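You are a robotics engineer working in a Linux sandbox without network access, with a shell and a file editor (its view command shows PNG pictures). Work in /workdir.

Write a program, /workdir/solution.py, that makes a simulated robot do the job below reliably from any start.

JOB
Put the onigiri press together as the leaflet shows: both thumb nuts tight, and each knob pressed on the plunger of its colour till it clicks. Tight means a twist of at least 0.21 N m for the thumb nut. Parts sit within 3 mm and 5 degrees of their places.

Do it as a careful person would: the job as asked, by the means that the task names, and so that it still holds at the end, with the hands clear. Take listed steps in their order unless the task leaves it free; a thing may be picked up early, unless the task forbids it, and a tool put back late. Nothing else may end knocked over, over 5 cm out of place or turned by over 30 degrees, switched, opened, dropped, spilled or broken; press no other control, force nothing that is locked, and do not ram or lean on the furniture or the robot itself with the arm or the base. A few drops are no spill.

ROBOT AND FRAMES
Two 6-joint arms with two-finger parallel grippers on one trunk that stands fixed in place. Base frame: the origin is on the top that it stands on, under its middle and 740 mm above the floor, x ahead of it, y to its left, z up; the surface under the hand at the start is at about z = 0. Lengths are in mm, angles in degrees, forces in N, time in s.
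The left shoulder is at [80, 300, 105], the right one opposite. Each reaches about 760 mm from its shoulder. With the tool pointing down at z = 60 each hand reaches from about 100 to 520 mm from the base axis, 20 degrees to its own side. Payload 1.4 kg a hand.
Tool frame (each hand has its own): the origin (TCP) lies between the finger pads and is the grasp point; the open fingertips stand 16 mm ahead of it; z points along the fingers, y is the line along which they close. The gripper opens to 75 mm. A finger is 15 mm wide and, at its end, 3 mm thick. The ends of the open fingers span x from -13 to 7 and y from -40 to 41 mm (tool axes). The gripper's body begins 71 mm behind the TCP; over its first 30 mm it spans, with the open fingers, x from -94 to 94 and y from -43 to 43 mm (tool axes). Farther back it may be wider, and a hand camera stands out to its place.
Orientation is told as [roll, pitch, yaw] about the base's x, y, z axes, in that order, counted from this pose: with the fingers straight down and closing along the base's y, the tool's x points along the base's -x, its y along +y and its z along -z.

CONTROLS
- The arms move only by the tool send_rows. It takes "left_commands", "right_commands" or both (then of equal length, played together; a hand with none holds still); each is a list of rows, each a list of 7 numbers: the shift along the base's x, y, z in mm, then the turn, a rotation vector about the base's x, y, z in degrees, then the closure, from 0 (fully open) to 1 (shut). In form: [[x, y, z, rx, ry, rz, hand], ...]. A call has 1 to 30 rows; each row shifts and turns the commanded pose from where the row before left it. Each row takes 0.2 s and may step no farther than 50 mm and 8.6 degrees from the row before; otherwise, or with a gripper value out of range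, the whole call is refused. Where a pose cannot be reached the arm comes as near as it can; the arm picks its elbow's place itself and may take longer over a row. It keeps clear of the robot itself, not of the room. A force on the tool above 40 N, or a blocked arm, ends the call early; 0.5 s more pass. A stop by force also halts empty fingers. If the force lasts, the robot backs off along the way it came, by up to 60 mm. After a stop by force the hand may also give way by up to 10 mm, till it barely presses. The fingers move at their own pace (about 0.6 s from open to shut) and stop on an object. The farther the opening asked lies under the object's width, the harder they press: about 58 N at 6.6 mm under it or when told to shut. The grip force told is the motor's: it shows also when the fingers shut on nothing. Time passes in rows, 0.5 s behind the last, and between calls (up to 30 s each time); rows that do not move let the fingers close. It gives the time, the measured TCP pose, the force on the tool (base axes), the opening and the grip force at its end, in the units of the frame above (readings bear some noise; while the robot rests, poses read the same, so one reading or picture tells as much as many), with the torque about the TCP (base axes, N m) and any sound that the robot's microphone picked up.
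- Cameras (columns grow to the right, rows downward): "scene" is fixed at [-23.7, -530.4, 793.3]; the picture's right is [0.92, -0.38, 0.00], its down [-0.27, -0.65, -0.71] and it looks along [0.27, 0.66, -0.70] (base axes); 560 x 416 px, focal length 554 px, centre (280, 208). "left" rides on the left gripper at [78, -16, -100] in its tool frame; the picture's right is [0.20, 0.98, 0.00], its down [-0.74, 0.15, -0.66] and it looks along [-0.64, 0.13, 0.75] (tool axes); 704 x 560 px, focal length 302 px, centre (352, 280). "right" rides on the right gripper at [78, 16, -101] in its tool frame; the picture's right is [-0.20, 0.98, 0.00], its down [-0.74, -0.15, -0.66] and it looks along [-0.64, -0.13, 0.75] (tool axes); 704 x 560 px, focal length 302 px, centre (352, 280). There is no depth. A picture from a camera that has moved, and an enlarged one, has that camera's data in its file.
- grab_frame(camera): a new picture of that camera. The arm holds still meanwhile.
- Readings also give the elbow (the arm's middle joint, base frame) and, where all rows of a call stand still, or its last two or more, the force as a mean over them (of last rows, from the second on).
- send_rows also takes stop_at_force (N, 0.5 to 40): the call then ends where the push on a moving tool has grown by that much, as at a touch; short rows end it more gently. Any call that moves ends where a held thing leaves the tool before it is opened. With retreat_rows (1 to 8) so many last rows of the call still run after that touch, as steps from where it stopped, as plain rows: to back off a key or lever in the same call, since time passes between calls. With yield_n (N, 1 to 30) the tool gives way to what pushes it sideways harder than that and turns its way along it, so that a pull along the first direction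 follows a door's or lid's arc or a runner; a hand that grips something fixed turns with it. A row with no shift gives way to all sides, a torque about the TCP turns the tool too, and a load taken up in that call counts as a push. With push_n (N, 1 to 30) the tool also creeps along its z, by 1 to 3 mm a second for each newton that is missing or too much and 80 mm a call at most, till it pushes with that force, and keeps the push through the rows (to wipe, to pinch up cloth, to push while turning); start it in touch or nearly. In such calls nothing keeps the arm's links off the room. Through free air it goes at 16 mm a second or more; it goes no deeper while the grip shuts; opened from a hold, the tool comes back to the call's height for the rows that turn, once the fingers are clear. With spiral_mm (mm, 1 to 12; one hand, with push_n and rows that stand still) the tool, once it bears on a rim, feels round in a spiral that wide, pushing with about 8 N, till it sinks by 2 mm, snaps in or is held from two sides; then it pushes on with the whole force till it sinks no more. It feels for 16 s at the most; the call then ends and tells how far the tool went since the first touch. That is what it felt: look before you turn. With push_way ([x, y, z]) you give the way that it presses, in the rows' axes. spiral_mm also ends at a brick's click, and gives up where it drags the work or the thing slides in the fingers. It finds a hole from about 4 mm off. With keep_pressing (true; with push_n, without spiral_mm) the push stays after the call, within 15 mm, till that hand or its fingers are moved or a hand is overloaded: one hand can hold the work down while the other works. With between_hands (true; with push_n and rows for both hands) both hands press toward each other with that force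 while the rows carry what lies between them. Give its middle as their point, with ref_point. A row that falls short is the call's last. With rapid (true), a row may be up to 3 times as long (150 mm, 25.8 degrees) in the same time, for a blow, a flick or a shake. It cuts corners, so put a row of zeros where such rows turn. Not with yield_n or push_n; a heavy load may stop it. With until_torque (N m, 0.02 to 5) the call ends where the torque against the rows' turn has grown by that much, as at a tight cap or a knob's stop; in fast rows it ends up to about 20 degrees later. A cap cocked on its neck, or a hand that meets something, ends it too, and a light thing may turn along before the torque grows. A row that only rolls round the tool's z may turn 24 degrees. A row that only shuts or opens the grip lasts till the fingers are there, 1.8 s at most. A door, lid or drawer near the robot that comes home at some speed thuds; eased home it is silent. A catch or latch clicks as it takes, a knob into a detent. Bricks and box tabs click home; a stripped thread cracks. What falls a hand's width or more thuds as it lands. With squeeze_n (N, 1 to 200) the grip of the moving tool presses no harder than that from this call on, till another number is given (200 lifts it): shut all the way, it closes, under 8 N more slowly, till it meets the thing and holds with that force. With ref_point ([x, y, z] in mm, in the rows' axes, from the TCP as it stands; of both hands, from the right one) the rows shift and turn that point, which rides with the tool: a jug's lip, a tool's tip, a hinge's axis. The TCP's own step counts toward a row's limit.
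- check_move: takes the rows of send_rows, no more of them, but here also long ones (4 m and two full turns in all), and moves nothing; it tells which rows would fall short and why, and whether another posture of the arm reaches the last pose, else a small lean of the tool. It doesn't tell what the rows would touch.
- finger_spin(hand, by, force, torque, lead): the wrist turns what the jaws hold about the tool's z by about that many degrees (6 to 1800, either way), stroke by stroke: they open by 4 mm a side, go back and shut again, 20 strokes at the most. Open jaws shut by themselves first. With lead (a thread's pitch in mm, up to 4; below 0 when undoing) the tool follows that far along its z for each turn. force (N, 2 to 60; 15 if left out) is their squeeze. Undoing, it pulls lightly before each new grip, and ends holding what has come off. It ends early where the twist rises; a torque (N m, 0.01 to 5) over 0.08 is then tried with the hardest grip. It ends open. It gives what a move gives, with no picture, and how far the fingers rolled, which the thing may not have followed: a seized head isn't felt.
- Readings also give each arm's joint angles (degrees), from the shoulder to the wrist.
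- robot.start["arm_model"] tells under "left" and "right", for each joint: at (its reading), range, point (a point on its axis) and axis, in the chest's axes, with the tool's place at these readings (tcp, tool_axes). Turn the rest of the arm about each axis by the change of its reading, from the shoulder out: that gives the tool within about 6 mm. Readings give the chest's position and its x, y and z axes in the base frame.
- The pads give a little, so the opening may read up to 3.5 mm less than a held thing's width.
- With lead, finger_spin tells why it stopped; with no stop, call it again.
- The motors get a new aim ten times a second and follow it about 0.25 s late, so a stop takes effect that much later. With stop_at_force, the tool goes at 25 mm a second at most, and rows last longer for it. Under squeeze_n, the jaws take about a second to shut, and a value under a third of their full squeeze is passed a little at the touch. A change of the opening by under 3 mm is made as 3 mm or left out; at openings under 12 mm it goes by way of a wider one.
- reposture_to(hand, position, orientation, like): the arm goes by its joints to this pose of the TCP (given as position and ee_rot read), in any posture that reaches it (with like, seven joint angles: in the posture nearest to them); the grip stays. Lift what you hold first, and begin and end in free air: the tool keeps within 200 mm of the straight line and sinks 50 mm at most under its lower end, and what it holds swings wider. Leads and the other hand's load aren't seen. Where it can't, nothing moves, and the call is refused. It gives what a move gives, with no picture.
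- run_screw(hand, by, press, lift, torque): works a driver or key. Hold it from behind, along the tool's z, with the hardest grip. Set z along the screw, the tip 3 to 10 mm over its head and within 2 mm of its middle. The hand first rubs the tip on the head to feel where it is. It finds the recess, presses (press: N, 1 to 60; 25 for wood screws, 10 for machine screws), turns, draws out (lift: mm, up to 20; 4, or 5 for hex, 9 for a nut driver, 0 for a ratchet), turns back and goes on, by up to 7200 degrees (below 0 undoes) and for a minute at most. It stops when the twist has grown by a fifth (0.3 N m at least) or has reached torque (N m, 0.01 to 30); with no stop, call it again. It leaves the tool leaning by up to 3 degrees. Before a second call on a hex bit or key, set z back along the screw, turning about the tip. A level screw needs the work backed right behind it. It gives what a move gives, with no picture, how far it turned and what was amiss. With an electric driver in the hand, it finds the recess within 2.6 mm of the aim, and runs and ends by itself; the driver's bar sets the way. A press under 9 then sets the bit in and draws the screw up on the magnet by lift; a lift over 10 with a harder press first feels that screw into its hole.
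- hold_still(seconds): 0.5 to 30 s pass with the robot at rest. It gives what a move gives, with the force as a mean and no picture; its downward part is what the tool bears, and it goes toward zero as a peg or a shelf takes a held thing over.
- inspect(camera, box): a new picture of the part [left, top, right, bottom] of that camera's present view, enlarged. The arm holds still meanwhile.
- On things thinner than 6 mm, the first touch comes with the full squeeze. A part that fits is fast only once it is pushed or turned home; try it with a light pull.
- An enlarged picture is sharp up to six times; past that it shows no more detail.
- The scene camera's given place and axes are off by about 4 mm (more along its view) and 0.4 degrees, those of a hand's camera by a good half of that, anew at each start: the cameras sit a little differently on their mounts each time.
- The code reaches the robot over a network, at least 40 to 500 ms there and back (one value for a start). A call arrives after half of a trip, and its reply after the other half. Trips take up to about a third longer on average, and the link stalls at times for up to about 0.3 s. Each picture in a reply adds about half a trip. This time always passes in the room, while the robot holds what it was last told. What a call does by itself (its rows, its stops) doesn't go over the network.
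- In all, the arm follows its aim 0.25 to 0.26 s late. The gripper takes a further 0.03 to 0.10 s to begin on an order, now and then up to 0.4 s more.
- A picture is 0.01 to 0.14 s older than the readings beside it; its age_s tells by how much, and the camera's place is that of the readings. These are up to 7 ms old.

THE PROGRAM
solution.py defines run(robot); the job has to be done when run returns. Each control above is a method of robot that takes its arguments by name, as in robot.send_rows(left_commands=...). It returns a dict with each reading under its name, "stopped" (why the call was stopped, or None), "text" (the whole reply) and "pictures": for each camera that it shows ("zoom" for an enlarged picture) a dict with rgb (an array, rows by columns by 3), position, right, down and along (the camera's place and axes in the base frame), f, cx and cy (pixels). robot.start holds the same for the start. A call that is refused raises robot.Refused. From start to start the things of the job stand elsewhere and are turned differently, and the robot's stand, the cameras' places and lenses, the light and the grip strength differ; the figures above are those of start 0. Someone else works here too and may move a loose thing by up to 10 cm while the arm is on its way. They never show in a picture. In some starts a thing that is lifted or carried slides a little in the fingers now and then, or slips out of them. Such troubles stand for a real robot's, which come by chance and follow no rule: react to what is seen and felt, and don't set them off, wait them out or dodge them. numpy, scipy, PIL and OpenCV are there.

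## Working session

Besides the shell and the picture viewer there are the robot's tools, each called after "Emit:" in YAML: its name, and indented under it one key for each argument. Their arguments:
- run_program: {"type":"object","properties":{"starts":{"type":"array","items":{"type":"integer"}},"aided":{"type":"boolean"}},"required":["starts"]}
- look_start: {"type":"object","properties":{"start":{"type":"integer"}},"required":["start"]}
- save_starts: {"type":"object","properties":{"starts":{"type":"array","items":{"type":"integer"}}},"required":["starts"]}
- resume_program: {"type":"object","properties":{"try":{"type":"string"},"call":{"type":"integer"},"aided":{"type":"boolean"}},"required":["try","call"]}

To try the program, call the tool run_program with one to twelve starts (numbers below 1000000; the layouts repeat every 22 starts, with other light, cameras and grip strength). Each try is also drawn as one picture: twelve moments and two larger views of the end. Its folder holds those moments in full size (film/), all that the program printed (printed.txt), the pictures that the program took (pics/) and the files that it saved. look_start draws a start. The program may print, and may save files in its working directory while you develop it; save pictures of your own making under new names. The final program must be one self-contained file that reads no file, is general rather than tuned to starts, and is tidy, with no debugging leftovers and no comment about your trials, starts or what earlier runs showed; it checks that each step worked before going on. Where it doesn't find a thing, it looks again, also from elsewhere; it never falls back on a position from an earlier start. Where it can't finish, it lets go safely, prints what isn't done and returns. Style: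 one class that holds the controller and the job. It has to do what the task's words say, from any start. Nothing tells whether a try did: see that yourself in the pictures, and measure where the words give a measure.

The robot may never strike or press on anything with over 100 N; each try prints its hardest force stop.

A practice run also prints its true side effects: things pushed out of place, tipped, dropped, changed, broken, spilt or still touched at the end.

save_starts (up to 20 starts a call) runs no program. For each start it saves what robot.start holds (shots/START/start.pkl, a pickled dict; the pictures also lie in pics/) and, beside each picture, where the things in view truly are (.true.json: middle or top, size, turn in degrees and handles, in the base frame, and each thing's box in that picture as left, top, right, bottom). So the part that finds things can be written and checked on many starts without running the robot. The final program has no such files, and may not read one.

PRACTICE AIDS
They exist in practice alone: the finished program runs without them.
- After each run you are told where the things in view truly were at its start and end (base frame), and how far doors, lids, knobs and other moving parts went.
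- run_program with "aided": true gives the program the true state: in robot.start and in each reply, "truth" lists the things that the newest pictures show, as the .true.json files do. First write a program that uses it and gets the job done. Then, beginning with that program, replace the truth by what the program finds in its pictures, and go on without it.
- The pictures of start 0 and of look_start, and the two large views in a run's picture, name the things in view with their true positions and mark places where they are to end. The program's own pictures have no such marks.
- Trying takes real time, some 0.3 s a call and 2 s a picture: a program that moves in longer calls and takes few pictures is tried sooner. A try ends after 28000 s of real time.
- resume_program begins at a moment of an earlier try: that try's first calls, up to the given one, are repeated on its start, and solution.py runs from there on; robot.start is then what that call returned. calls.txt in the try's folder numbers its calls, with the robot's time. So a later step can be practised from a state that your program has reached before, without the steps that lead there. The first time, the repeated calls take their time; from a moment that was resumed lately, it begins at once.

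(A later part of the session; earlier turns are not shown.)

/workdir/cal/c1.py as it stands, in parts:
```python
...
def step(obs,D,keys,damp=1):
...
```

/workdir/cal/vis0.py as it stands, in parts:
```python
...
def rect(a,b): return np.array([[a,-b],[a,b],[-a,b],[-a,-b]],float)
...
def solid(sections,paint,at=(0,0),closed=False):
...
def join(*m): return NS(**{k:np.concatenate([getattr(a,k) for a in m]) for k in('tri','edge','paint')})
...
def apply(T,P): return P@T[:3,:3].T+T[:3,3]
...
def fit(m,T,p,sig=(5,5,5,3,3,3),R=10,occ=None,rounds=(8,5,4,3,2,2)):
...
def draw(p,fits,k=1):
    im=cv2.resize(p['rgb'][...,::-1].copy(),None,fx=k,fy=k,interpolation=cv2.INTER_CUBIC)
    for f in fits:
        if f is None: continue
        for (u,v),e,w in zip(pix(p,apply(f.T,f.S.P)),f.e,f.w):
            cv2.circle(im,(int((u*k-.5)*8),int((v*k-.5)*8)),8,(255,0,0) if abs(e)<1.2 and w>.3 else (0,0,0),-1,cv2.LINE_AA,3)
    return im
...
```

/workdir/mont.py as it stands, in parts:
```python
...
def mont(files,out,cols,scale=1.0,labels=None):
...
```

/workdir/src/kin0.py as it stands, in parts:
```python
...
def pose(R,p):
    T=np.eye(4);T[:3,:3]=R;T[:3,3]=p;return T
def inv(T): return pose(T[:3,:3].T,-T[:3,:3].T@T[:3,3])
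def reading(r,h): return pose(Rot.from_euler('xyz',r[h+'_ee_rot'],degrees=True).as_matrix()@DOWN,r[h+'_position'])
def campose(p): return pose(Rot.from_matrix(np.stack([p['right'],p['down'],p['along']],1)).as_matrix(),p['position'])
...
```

View /workdir/v/a.png

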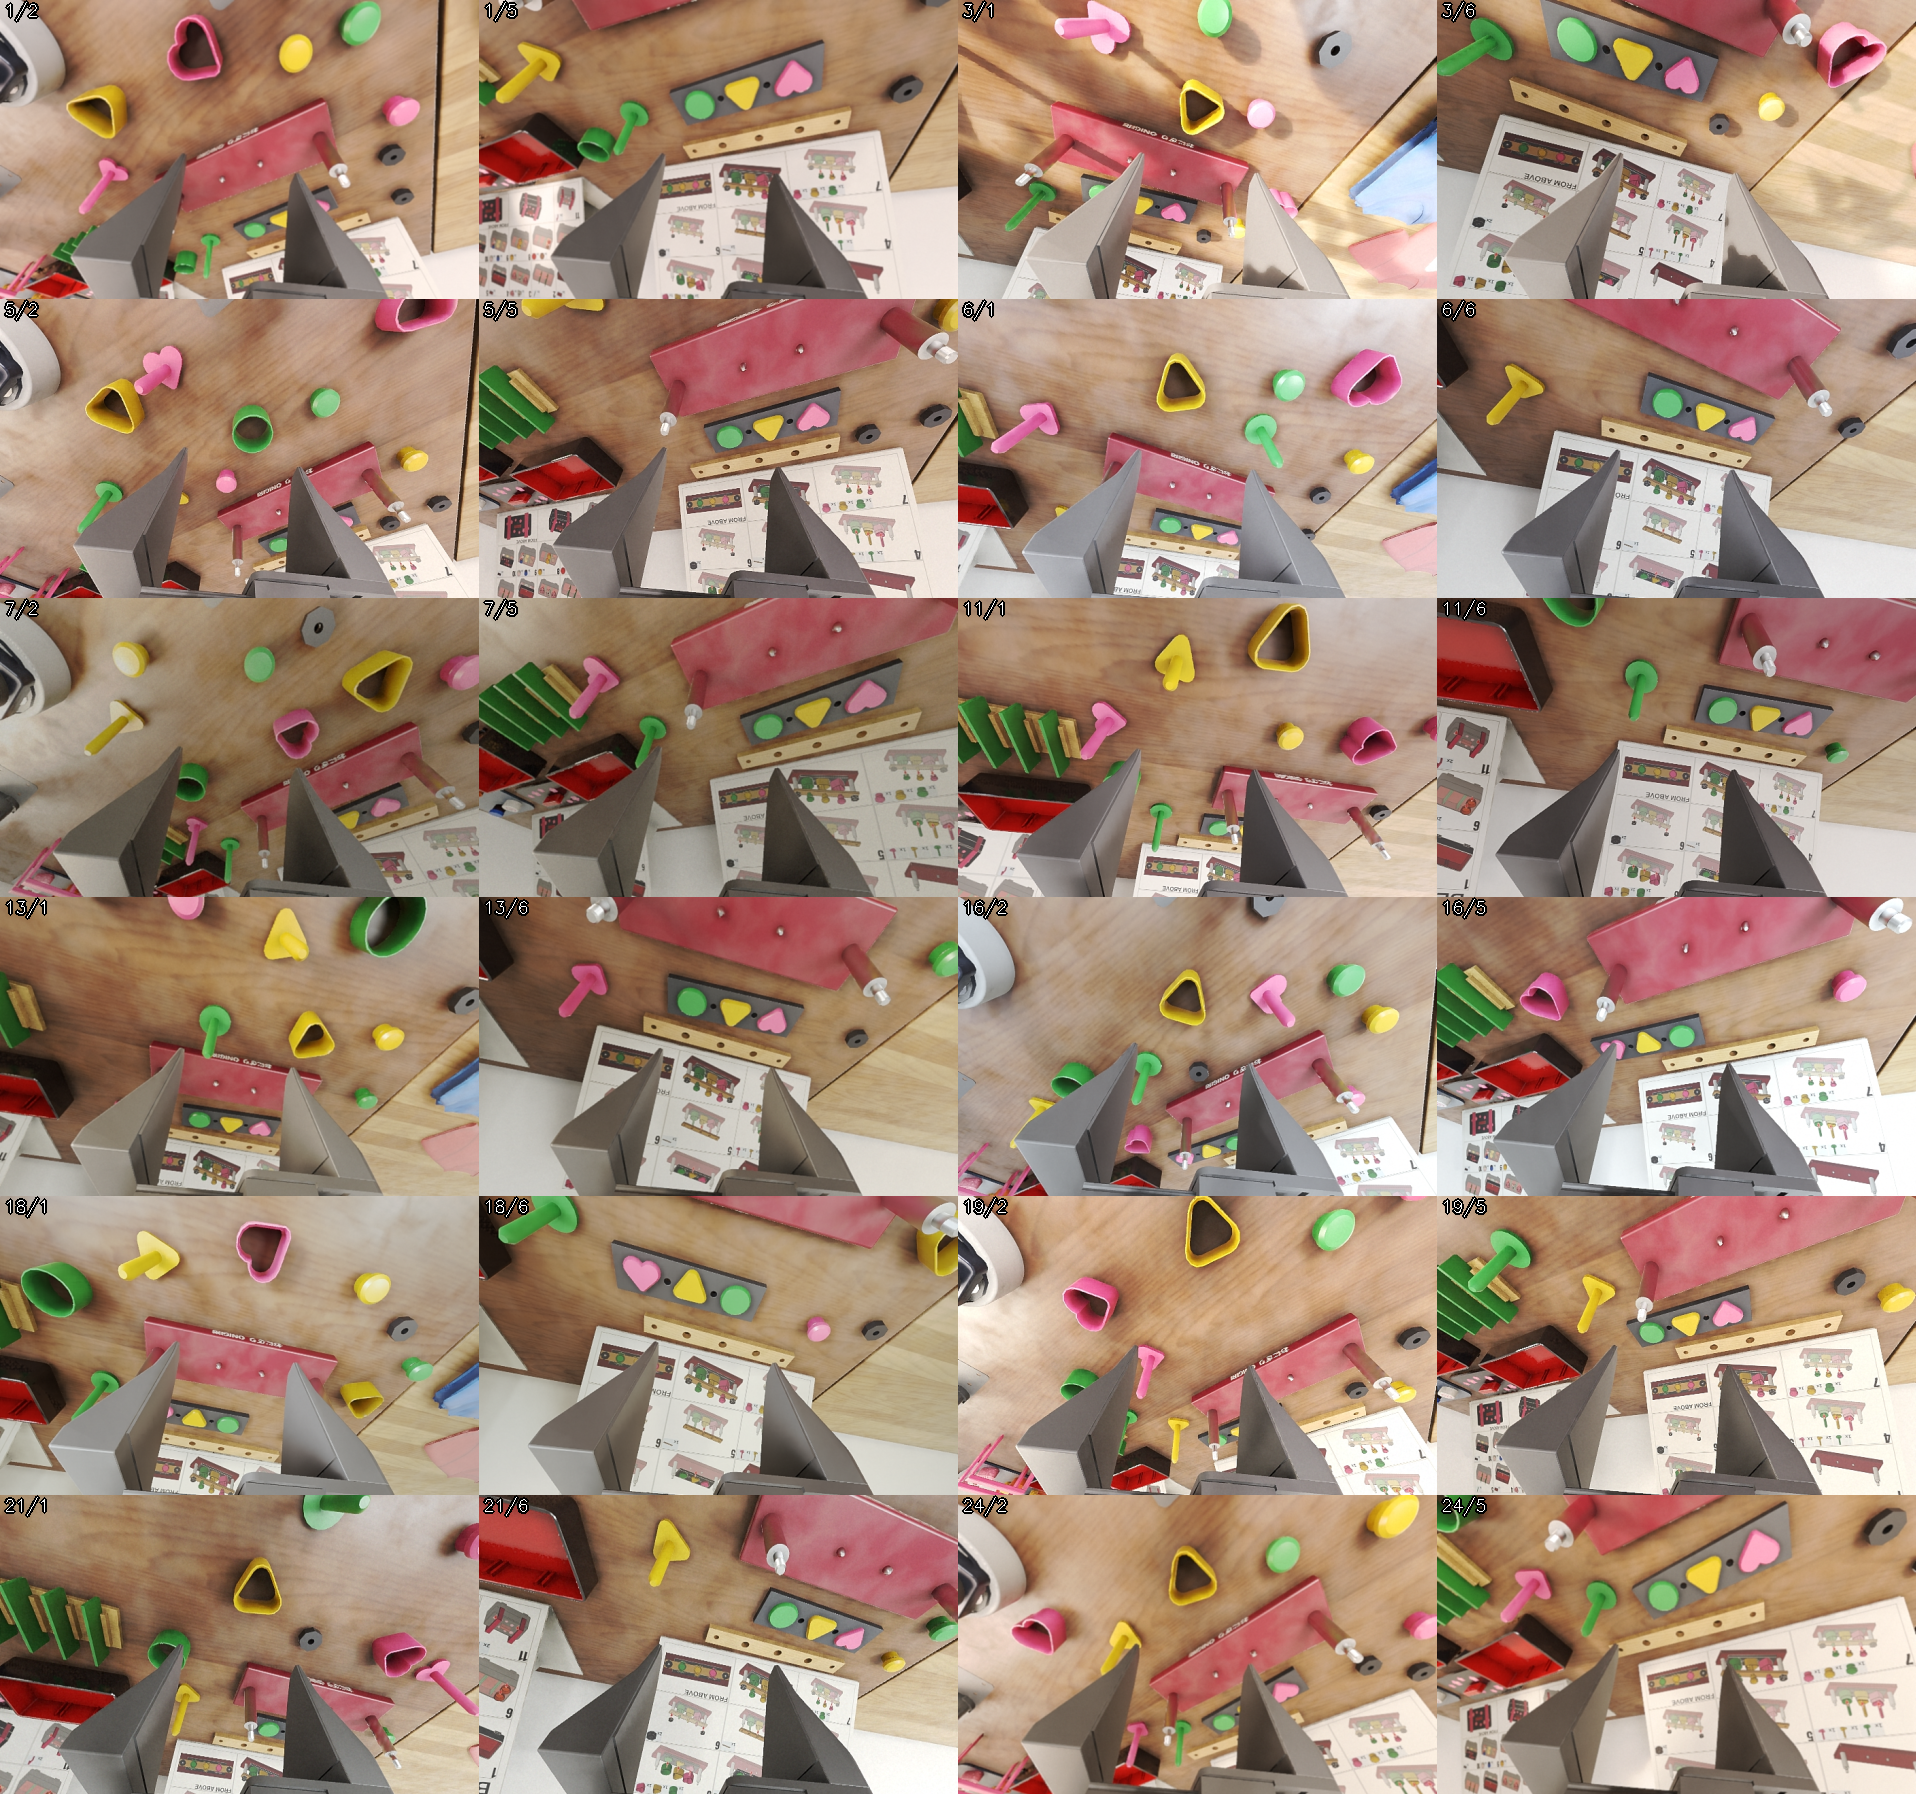

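```bash
cd /workdir
cat > cal/c4.py <<'E'
import c1
from c1 import *
XC=pose(Rot.from_matrix(np.array([[.2038,-.7383,-.643],[.979,.1542,.1333],[.0007,-.6567,.7542]])).as_matrix(),[78,-15.9,-100.2])
F0={}
for s in 'AB':
    for z,(xf,xb,yi,yo) in zip('012',[(6,-6,0,3),(6,-19,0,5.5),(6,-55,0,23)]): F0.update({s+'xf'+z:xf,s+'xb'+z:xb,s+'yi'+z:yi,s+'yo'+z:yo})
    F0.update({s+'z0':16,s+'z1':0,s+'z2':-50})
def fingers(o,F):
    m=[]
    for s,g in(('A',-1),('B',1)):
        sec=[]
        for z in '210':
            y=sorted(g*(float(o)/2+F[s+k+z]) for k in('yi','yo'));xf,xb=F[s+'xf'+z],F[s+'xb'+z]
            sec.append((np.array([[xf,y[0]],[xf,y[1]],[xb,y[1]],[xb,y[0]]]),F[s+'z'+z]))
        a=solid(sec,'grey');k=(a.edge[:,:2,2].max(1)>-40);a.edge=a.edge[k];a.paint=a.paint[k];m.append(a)
    return join(*m)
def body(o):
    w=o/2+25
    return join(solid([(rect(48,w)+[-42,0],z) for z in(-170,-50)],'g').__class__(**vars(solid([(rect(48,max(w,45))+[-41,0],z) for z in(-95,-50)],'g')))).tri
if __name__=='__main__':
  Xs=[];obs=[]
  for s in range(24):
    d=pickle.load(open(f'shots/{s}/start.pkl','rb'));p=d['pictures']['left'];Xs.append(inv(reading(d,'left'))@campose(p));obs.append((75,p))
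  print(np.round(np.mean(Xs,0),4),np.std(Xs,0)[:3,3])
  L=pickle.load(open('runs/010_start8/log.pkl','rb'))['log']
  obs+=[(75,L[2]['pic']),(38,L[3]['pic']),(38,L[5]['pic']),(0,L[6]['pic']),(0,L[8]['pic'])]
  obs=[NS(name=o,p=p,T0=inv(XC),sig=(1.5,1.5,1.5,.15,.15,.15),build=fingers,soft=1,f=None) for o,p in obs]
  F=dict(F0);keys=list(F)
  import vis0
  s0=vis0.samples;vis0.samples=lambda m,T,p,occ=None:s0(m,T,p,occ,3,179)
  for it in range(6):
    for o in obs: o.f=fit(fingers(o.name,F),o.T0,o.p,o.sig,6,apply(o.T0,body(o.name)),(8,5,4,3) if it<3 else (5,3,2))
    sd=step(obs,F,keys,3);print(np.mean([o.f.q for o in obs]))
  print(' '.join(f'{k}={F[k]:.2f}' for k in keys));json.dump(F,open('cal/F.json','w'))
  E=np.array([inv(o.f.T)[:3,3]-XC[:3,3] for o in obs]);print(E.mean(0),E.std(0));print(np.round(E[[8,24,25,26,27,28]],2),np.sqrt(np.diag(obs[0].f.cov))[:3])
  mont([draw(o.p,[o.f],2)[380:880,200:1200] for o in (obs[3],obs[25])],'v/a.png',2,.9)
E
python3 cal/c4.py
```

```text
[[   0.203    -0.7384   -0.643    78.2601]
 [   0.9792    0.1531    0.1333  -16.2335]
 [  -0.       -0.6567    0.7541 -100.179 ]
 [   0.        0.        0.        1.    ]] [0.25571481 0.19281666 0.23630083]
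0.5668411360708423
0.6694828380031518
0.7281450515024106
0.7467851271829591
0.7621116696686504
0.7742805280346067
Axf0=6.69 Axb0=-5.67 Ayi0=-1.25 Ayo0=1.67 Axf1=4.00 Axb1=-20.82 Ayi1=-1.23 Ayo1=6.35 Axf2=4.41 Axb2=-54.97 Ayi2=1.11 Ayo2=23.88 Az0=14.39 Az1=-6.53 Az2=-49.69 Bxf0=6.57 Bxb0=-4.49 Byi0=0.02 Byo0=3.20 Bxf1=4.64 Bxb1=-20.76 Byi1=-0.17 Byo1=8.08 Bxf2=5.93 Bxb2=-55.23 Byi2=1.46 Byo2=24.20 Bz0=14.66 Bz1=-6.00 Bz2=-49.38
[ 0.22262775 -0.11148268  0.45049093] [1.34173338 1.52238712 1.30497007]
[[ 1.3  -1.54 -0.63]
 [ 1.49 -1.65 -1.12]
 [ 0.42 -1.32  1.81]
 [ 0.27 -1.3   1.65]
 [ 2.27 -1.89  1.7 ]
 [ 0.39 -0.15  0.74]] [0.21097676 0.13519042 0.51168203]
```

```bash
cd /workdir; ls; ls src cal runs v; cat src/kin0.py
```

```text
cal
mont.py
pics
rect.py
runs
shots
solution.py
src
start0
tab.py
v
cal:
D.json
F.json
c1.py
c2.py
c3.py
c4.py
kin.pkl
vis0.py

runs:
003_start1
004_start1
005_start12
006_start9
007_start0
008_start22
008_start44
009_start10
009_start14
010_start8
011_start1
011_start11
011_start13
011_start16
011_start18
011_start19
011_start21
011_start24
011_start3
011_start5
011_start6
011_start7

src:
e2.py
e3.py
e4.py
e5.py
kin0.py

v:
a.png
b.png
import numpy as np, cv2, pickle, time
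from scipy.spatial.transform import Rotation as Rot
DOWN=np.diag([-1.,1,-1])
def unit(v): v=np.asarray(v,float); return v/np.linalg.norm(v)
def rv(v): return Rot.from_rotvec(np.asarray(v,float),degrees=True).as_matrix()
def torv(R): return Rot.from_matrix(R).as_rotvec(degrees=True)
def pose(R,p):
    T=np.eye(4);T[:3,:3]=R;T[:3,3]=p;return T
def inv(T): return pose(T[:3,:3].T,-T[:3,:3].T@T[:3,3])
def reading(r,h): return pose(Rot.from_euler('xyz',r[h+'_ee_rot'],degrees=True).as_matrix()@DOWN,r[h+'_position'])
def campose(p): return pose(Rot.from_matrix(np.stack([p['right'],p['down'],p['along']],1)).as_matrix(),p['position'])
J=[0,1,3,4,5,6]
class Arm:
    def __init__(s,start,h):
        m=start['arm_model'][h]; c=np.array(start['chest position'])
        s.at=np.array(m['at'])[J]; s.rng=np.array(m['range'])[J]; s.pt=np.array(m['point'])[J]+c
        s.ax=np.array([unit(m['axis'][j]) for j in J]); s.T0=pose(Rot.from_matrix(np.array(m['tool_axes']).T).as_matrix(),np.array(m['tcp'])+c)
    def fk(s,q,jac=False):
        T=np.eye(4);A=[];P=[]
        for i in range(6):
            A.append(T[:3,:3]@s.ax[i]);P.append(T[:3,:3]@s.pt[i]+T[:3,3])
            R=cv2.Rodrigues(s.ax[i]*np.radians(q[i]-s.at[i]))[0]
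            T=T@pose(R,s.pt[i]-R@s.pt[i])
        T=T@s.T0
        if jac: return T,np.array(A),np.array(P)
        return T
    def ik(s,T,q=None):
        q=np.array(s.at if q is None else q,float)
        for it in range(80):
            F,A,P=s.fk(q,True)
            e=np.r_[T[:3,3]-F[:3,3],200*cv2.Rodrigues(T[:3,:3]@F[:3,:3].T)[0].ravel()]
            if np.abs(e).max()<.02: return q
            Jm=np.vstack([np.cross(A,F[:3,3]-P).T,200*A.T])
            d=np.degrees(np.linalg.solve(Jm.T@Jm+4*np.eye(6),Jm.T@e)); d*=min(1,20/np.abs(d).max())
            q=np.clip(q+d,s.rng[:,0]+1,s.rng[:,1]-1)
        return None
def tool(p,yaw=0,tilt=0,side=0):
    return pose(rv([0,0,yaw])@rv([0,-tilt,0])@rv([side,0,0])@DOWN,p)
class Ex:
    def __init__(s,robot):
        s.r=robot;s.last=robot.start;s.arm={h:Arm(robot.start,h) for h in('left','right')}
        s.cmd={h:reading(robot.start,h) for h in s.arm};s.grip={h:0 for h in s.arm};s.log=[]
    def q(s,h): return np.array(s.last[h+'_joint angles'])[J]
    def send(s,h,Ts,**k):
        rows=[];C=s.cmd[h]
        for T in Ts:
            rows.append([*map(float,T[:3,3]-C[:3,3]),*map(float,torv(T[:3,:3]@C[:3,:3].T)),float(s.grip[h])]);C=T
        for i in range(0,len(rows),30):
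            s.last=s.r.send_rows(**{h+'_commands':rows[i:i+30]},**k)
            if s.last['stopped']: print('STOP',s.last['stopped']);break
        s.cmd[h]=C
        return s.last
    def line(s,h,T,step=30,**k):
        C=s.cmd[h];d=T[:3,3]-C[:3,3];w=torv(T[:3,:3]@C[:3,:3].T)
        n=int(max(np.linalg.norm(d)/step,np.linalg.norm(w)/7))+1
        return s.send(h,[pose(rv(w*t)@C[:3,:3],C[:3,3]+d*t) for t in np.arange(1,n+1)/n],**k)
    def jmove(s,h,T,**k):
        a=s.arm[h];q0=a.ik(s.cmd[h],s.q(h))
        if q0 is None:q0=s.q(h)
        q1=a.ik(T,q0)
        if q1 is None: q1=a.ik(T)
        if q1 is None: print('no ik',T[:3,3]);return None
        for n in range(1,200):
            Ts=[s.cmd[h]]+[a.fk(q0+(q1-q0)*t) for t in np.arange(1,n+1)/n]
            if all(np.linalg.norm(A[:3,3]-B[:3,3])<35 and np.linalg.norm(torv(A[:3,:3]@B[:3,:3].T))<8 for A,B in zip(Ts,Ts[1:])):break
        return s.send(h,Ts[1:]+[Ts[-1]],**k)
    def pic(s,cam,box=None,tag=''):
        r=s.r.grab_frame(camera=cam) if box is None else s.r.inspect(camera=cam,box=[int(b) for b in box])
        p=list(r['pictures'].values())[0]
        s.log.append(dict(tag=tag,cam=cam,box=box,pic=p,read={k:v for k,v in s.last.items() if k not in('pictures','truth')},truth=r.get('truth'),cmd=dict(s.cmd)))
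        return p
    def save(s): pickle.dump(dict(start=s.r.start,log=s.log),open('log.pkl','wb'))
def proj(p,P):
    d=np.asarray(P,float)-p['position'];z=d@p['along']
    return np.stack([p['cx']+p['f']*(d@p['right'])/z,p['cy']+p['f']*(d@p['down'])/z],-1)
```

```bash
cd /workdir; cat cal/vis0.py; cat cal/D.json; cat cal/F.json; cat src/e5.py
```

```text
import sys;sys.path.insert(0,'/workdir/src')
from kin0 import *
from types import SimpleNamespace as NS
def arc(c,r,a0,a1,n):
    a=np.radians(np.linspace(a0,a1,n)); return np.c_[c[0]+r*np.cos(a),c[1]+r*np.sin(a)]
def circle(r,n=32,c=(0,0)): return arc(c,r,0,360,n+1)[:-1]
def rect(a,b): return np.array([[a,-b],[a,b],[-a,b],[-a,-b]],float)
def outline(shape,o,D):
    if shape=='round': return circle(D['rr']+o)
    if shape=='triangle':
        return np.vstack([arc(D['td']*np.array([np.cos(np.radians(a)),np.sin(np.radians(a))]),D['tr']+o,a-60,a+60,8) for a in(-30,90,210)])
    a,b,R,c,r=D['ha'],D['hb'],D['hR']+o,D['hc'],max(D['hr']+o,.3)
    d=np.hypot(a,b+c);t=np.degrees(np.arctan2(b+c,a)-np.arccos((r-R)/d))
    top=np.degrees(np.arccos(-min(a/R,.999)))
    right=np.vstack([arc((0,-c),r,-90,t,4),arc((a,b),R,t,top,12)])
    return np.vstack([right,(right*[-1,1])[-2:0:-1]])
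def solid(sections,paint,at=(0,0),closed=False):
    V=np.array([np.c_[o+at,np.full(len(o),z)] for o,z in sections])
    if closed: V=np.concatenate([V,V[:1]])
    else:
        V=np.concatenate([V[:1]*0+V[0].mean(0),V,V[:1]*0+V[-1].mean(0)])
    W=np.roll(V,-1,1)
    N=np.cross(W[1:]-V[:-1],V[1:]-W[:-1]);N/=np.linalg.norm(N,axis=-1,keepdims=True)+1e-12
    tri=np.concatenate([np.stack([V[:-1],W[:-1],W[1:]],2),np.stack([V[:-1],W[1:],V[1:]],2)]).reshape(-1,3,3)
    k=slice(0,-1) if closed else slice(1,-1)
    below=np.roll(N,1,0) if closed else N[:-1]; above=N if closed else N[1:]
    e1=np.stack([V[k],W[k],below,above],2).reshape(-1,4,3)
    k=slice(None) if closed else slice(1,-1)
    e2=np.stack([V[:-1][k],V[1:][k],np.roll(N,1,1)[k],N[k]],2).reshape(-1,4,3)
    e=np.concatenate([e1,e2])
    return NS(tri=tri,edge=e,paint=np.full(len(e),paint))
def lathe(prof,paint,at=(0,0),n=32): return solid([(circle(r,n),z) for r,z in prof],paint,at)
def hole(r,z,at,paint):
    V=np.c_[circle(r,24,at),np.full(24,z)];W=np.roll(V,-1,0);n=np.r_[at,z]-(V+W)/2;n/=np.linalg.norm(n,axis=1)[:,None]
    return NS(tri=np.zeros((0,3,3)),edge=np.stack([V,W,0*V+[0,0,1],n],1),paint=np.full(24,paint))
def join(*m): return NS(**{k:np.concatenate([getattr(a,k) for a in m]) for k in('tri','edge','paint')})
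def moved(m,T):
    R,t=T[:3,:3],T[:3,3];e=m.edge@R.T;e[:,:2]+=t
    return NS(tri=m.tri@R.T+t,edge=e,paint=m.paint)
D0=dict(rr=21,td=17.2,tr=7.6,ha=10.3,hb=7,hR=11.8,hc=17,hr=3.5,
 bz0=3,bz1=17,bL=134,bW=43,bev=1,post=115,postr=9,shoulder=90,studr=4,pin=31,pinr=4,pinh=10,
 pL=98,pW=28,pH=10,pitch=62,studo=.5,studc=2,studz=14,studtop=17,phole=4.7,pholex=31,
 ringo=4,rim=1.5,ringi=1,ringc=6,ringh=36,foot=7,stem=6.5,tipr=3.3,tipz=82,top=90,
 gL=132,gW=16,gH=11,ghole=7.3,gend=5,gpitch=62,gpost=115,
 kr=12,kz=15,kR=15.5,kz2=18,kz3=25,ktop=12,kH=30,nR=15.5,nz=5,nr=10,nhole=4,nH=18)
SH={'heart':'pink','triangle':'yellow','round':'green'}
def build(name,D):
    d=NS(**D)
    if 'base' in name:
        m=[solid([(rect(d.bL,d.bW),d.bz0),(rect(d.bL,d.bW),d.bz1-d.bev),(rect(d.bL-d.bev,d.bW-d.bev),d.bz1)],'red')]
        for s in(-1,1):
            m+=[lathe([(d.postr,d.bz1),(d.postr,d.shoulder),(d.studr,d.shoulder),(d.studr,112.5),(d.studr-1.2,114)],'steel',(s*d.post,0),24),
                lathe([(d.pinr,d.bz1),(d.pinr,d.bz1+d.pinh-4),(d.pinr/2,d.bz1+d.pinh)],'steel',(s*d.pin,0),12)]
        return join(*m)
    if 'plate' in name:
        m=[solid([(rect(d.pL,d.pW),0),(rect(d.pL,d.pW),d.pH)],'black')]+[hole(d.phole,d.pH,(s*d.pholex,0),'hole') for s in(-1,1)]
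        for i,s in enumerate(SH):
            m.append(solid([(outline(s,d.studo,D),d.pH),(outline(s,d.studo,D),d.studz),(outline(s,d.studo-d.studc,D),d.studtop)],SH[s],((i-1)*d.pitch,0)))
        return join(*m)
    s=name.split()[0]
    if 'ring' in name:
        return solid([(outline(s,o,D),z) for o,z in[(d.ringo,0),(d.ringo,d.ringh),(d.ringo-d.rim,d.ringh),(d.ringi,d.ringh-d.ringc),(d.ringi,0)]],SH[s],closed=True)
    if 'plunger' in name:
        return join(solid([(outline(s,0,D),0),(outline(s,0,D),d.foot)],SH[s]),lathe([(d.stem,d.foot),(d.stem,d.tipz),(d.tipr,d.top)],SH[s],n=24))
    if 'bar' in name:
        return join(solid([(rect(d.gL,d.gW),0),(rect(d.gL,d.gW),d.gH)],'wood'),*[hole(d.ghole,d.gH,(k*d.gpitch,0),'hole') for k in(-1,0,1)],*[hole(d.gend,d.gH,(k*d.gpost,0),'hole') for k in(-1,1)])
    if 'knob' in name: return lathe([(d.kr,0),(d.kr,d.kz),(d.kr,d.kz2),(d.kR,d.kz2),(d.kR,d.kz3),(d.ktop,d.kH)],s)
    if 'nut' in name: return join(lathe([(d.nr,0),(d.nr,d.nz)],'black',n=16),solid([(circle(d.nR,8)@rv([0,0,D.get('nyaw',0)])[:2,:2],z) for z in(d.nz,d.nH)],'black'),hole(d.nhole,d.nH,(0,0),'hole'))
def pix(p,P): return P[...,:2]/P[...,2:]*p['f']+[p['cx'],p['cy']]
def hidden(P,tri):
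    n=np.cross(tri[:,1]-tri[:,0],tri[:,2]-tri[:,0]);d=np.einsum('ij,ij->i',n,tri[:,0]);k=d<-1e-6
    tri,n,d=tri[k],n[k],d[k]
    Q=(P*(1-.4/np.linalg.norm(P,axis=1,keepdims=True))).astype(np.float32)
    h=Q@(n/d[:,None]).T.astype(np.float32)>1
    for i in range(3): h&=Q@np.cross(tri[:,i],tri[:,(i+1)%3]).T.astype(np.float32)<=0
    return h.any(1)
def samples(m,T,p,occ=None,step=5,crease=35):
    c=moved(m,T);a,b,n1,n2=c.edge.transpose(1,0,2);mid=(a+b)/2;v=mid/np.linalg.norm(mid,axis=1)[:,None]
    f1,f2=-(n1*v).sum(1),-(n2*v).sum(1)
    sil=(f1>0)!=(f2>0);cr=(f1>0)&(f2>0)&((n1*n2).sum(1)<np.cos(np.radians(crease)))
    k=np.flatnonzero((sil|cr)&(a[:,2]>20)&(b[:,2]>20))
    L=np.linalg.norm(pix(p,a[k])-pix(p,b[k]),axis=1);cum=np.r_[0,np.cumsum(L)]
    s=np.arange(step/2,cum[-1],step);j=np.searchsorted(cum,s)-1;t=(s-cum[j])/L[j];i=k[j]
    P=a[i]+(b[i]-a[i])*t[:,None];uv=pix(p,P);h,w=p['rgb'].shape[:2]
    ok=(uv>3).all(1)&(uv<[w-3,h-3]).all(1)
    ok[ok]=~hidden(P[ok],c.tri if occ is None else np.concatenate([c.tri,occ]))
    i,t=i[ok],t[ok];d=pix(p,b[i])-pix(p,a[i]);d/=np.linalg.norm(d,axis=1)[:,None]
    return NS(i=i,t=t,P=m.edge[i,0]+(m.edge[i,1]-m.edge[i,0])*t[:,None],n=d[:,::-1]*[1,-1],sil=sil[i])
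def grad(p):
    if 'g' not in p:
        lab=cv2.cvtColor(p['rgb'].astype(np.float32)/255,cv2.COLOR_RGB2Lab)*np.float32([.7,1,1]);lab=cv2.GaussianBlur(lab,(0,0),.8)
        p['g']=[cv2.Sobel(lab,-1,1,0)/8,cv2.Sobel(lab,-1,0,1)/8]
    return p['g']
def strength(p,uv,n):
    gx,gy=[cv2.remap(g,(uv-.5).astype(np.float32),None,cv2.INTER_LINEAR) for g in grad(p)]
    return np.linalg.norm(gx*n[:,None,:1]+gy*n[:,None,1:],axis=-1)
def apply(T,P): return P@T[:3,:3].T+T[:3,3]
def search(p,uv,n,R,step=1):
    g=np.arange(-R,R+.1,step);G=np.stack(np.meshgrid(g,g),-1).reshape(-1,2)
    s=np.tanh(strength(p,uv[:,None]+G,n)/4).mean(0)-.03*(G**2).sum(1)/R**2
    return G[s.argmax()],s.max()
def match(p,uv,n,R):
    k=np.arange(-R-1,R+1.1,.5);tg=n[:,::-1]*[1,-1]
    s=sum(strength(p,uv[:,None]+k[:,None]*n[:,None]+tg[:,None]*o,n) for o in(-1.5,0,1.5))/3
    pk=(s[:,1:-1]>=s[:,:-2])&(s[:,1:-1]>s[:,2:])
    sc=pk*np.tanh(s[:,1:-1]/6)*np.exp(-.5*(k[1:-1]/R*1.2)**2);j=sc.argmax(1)+1;r=np.arange(len(j))
    a,b,c=s[r,j-1],s[r,j],s[r,j+1]
    return k[j]+.25*(a-c)/np.minimum(a-2*b+c,-1e-6)*pk[r,j-1],np.tanh(b/4)**2*pk[r,j-1]
def fit(m,T,p,sig=(5,5,5,3,3,3),R=10,occ=None,rounds=(8,5,4,3,2,2)):
    T0=T.copy();info=np.diag(1/np.r_[sig[:3],np.radians(sig[3:])]**2)
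    S=samples(m,T,p,occ);shift=np.zeros(2)
    if len(S.i)<10: return None
    if R: shift,_=search(p,pix(p,apply(T,S.P))[::2],S.n[::2],R,1 if R<25 else 2)
    for r in rounds:
        if r!=rounds[0]:S=samples(m,T,p,occ)
        if len(S.i)<10: return None
        uv=pix(p,apply(T,S.P))+shift;d,w=match(p,uv,S.n,r);goal=uv+d[:,None]*S.n;first=shift.any();shift=0*shift
        for it in range(4):
            P=apply(T,S.P);e=((goal-pix(p,P))*S.n).sum(1)
            g=p['f']/P[:,2:]*np.c_[S.n,-(S.n*P[:,:2]).sum(1)/P[:,2]]@T[:3,:3];Jm=np.c_[g,np.cross(S.P,g)]
            W=w/(1+((d if it==0 else e)/(r/4))**2)/4
            X=inv(T0)@T;x=np.r_[X[:3,3],np.radians(torv(X[:3,:3]))]
            H=Jm.T@(Jm*W[:,None])+info;dx=np.linalg.solve(H,Jm.T@(W*e)-info@x)
            T=T@pose(rv(np.degrees(dx[3:])),dx[:3])
    return NS(T=T,S=S,goal=goal,w=w,e=e,q=np.mean(w*(abs(e)<1.2)),cov=np.linalg.inv(H))
def draw(p,fits,k=1):
    im=cv2.resize(p['rgb'][...,::-1].copy(),None,fx=k,fy=k,interpolation=cv2.INTER_CUBIC)
    for f in fits:
        if f is None: continue
        for (u,v),e,w in zip(pix(p,apply(f.T,f.S.P)),f.e,f.w):
            cv2.circle(im,(int((u*k-.5)*8),int((v*k-.5)*8)),8,(255,0,0) if abs(e)<1.2 and w>.3 else (0,0,0),-1,cv2.LINE_AA,3)
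    return im
def tpose(t):
    n=t['name'];T=pose(rv([0,0,t['yaw']]),[*t['centre'][:2],0])
    if 'triangle' in n: T=T@pose(np.eye(3),[0,-4.3,0])
    if 'heart' in n: T=T@pose(np.eye(3),[0,.8,0])
    return T
{"rr": 21, "td": 16.043, "tr": 8.545, "ha": 10.296, "hb": 7.93, "hR": 12.132, "hc": 15.74, "hr": 4.802, "bz0": 3.421, "bz1": 18.406, "bL": 134, "bW": 43, "bev": 1, "post": 116.11, "postr": 9.0, "shoulder": 90.816, "studr": 4.057, "pin": 31.506, "pinr": 3.342, "pinh": 10, "pL": 98, "pW": 28, "pH": 10.464, "pitch": 63.045, "studo": 0.114, "studc": 1.837, "studz": 14.098, "studtop": 16.744, "phole": 4.551, "pholex": 31.503, "ringo": 4.022, "rim": 1.291, "ringi": 1.193, "ringc": 6.774, "ringh": 36, "foot": 6.157, "stem": 6.074, "tipr": 2.718, "tipz": 82.394, "top": 90, "gL": 132, "gW": 16, "gH": 11.036, "ghole": 7.225, "gend": 4.626, "gpitch": 63.011, "gpost": 115.956, "kr": 11.822, "kz": 15, "kR": 15.613, "kz2": 18.118, "kz3": 25.215, "ktop": 12.016, "kH": 30, "nR": 15.551, "nz": 5.993, "nr": 9.012, "nhole": 4.251, "nH": 18}{"Axf0": 6.691, "Axb0": -5.667, "Ayi0": -1.249, "Ayo0": 1.666, "Axf1": 4.004, "Axb1": -20.82, "Ayi1": -1.225, "Ayo1": 6.348, "Axf2": 4.41, "Axb2": -54.966, "Ayi2": 1.106, "Ayo2": 23.875, "Az0": 14.389, "Az1": -6.529, "Az2": -49.685, "Bxf0": 6.566, "Bxb0": -4.491, "Byi0": 0.024, "Byo0": 3.196, "Bxf1": 4.643, "Bxb1": -20.758, "Byi1": -0.167, "Byo1": 8.077, "Bxf2": 5.927, "Bxb2": -55.23, "Byi2": 1.456, "Byo2": 24.202, "Bz0": 14.661, "Bz1": -6.001, "Bz2": -49.378}def run(robot):
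    x=Ex(robot);h='left'
    x.line('right',pose(DOWN,[370,-297,150]));x.line('right',tool([260,-420,160],-30))
    p=x.cmd[h][:3,3];x.line(h,pose(DOWN,[p[0]-15,p[1]-10,146]))
    for r,z,tilt,az in[(165,168,0,55),(165,168,0,5),(165,168,0,-45),(165,168,0,-90),(340,200,14,-65),(340,200,14,-30),(340,200,14,5),(340,200,14,40)]:
        x.jmove(h,tool([60+r*np.cos(np.radians(az)),300+r*np.sin(np.radians(az)),z],az,tilt))
        x.pic(h,None,'full')
        if az==-90: x.pic('scene',None,'scene')
    x.save()
```

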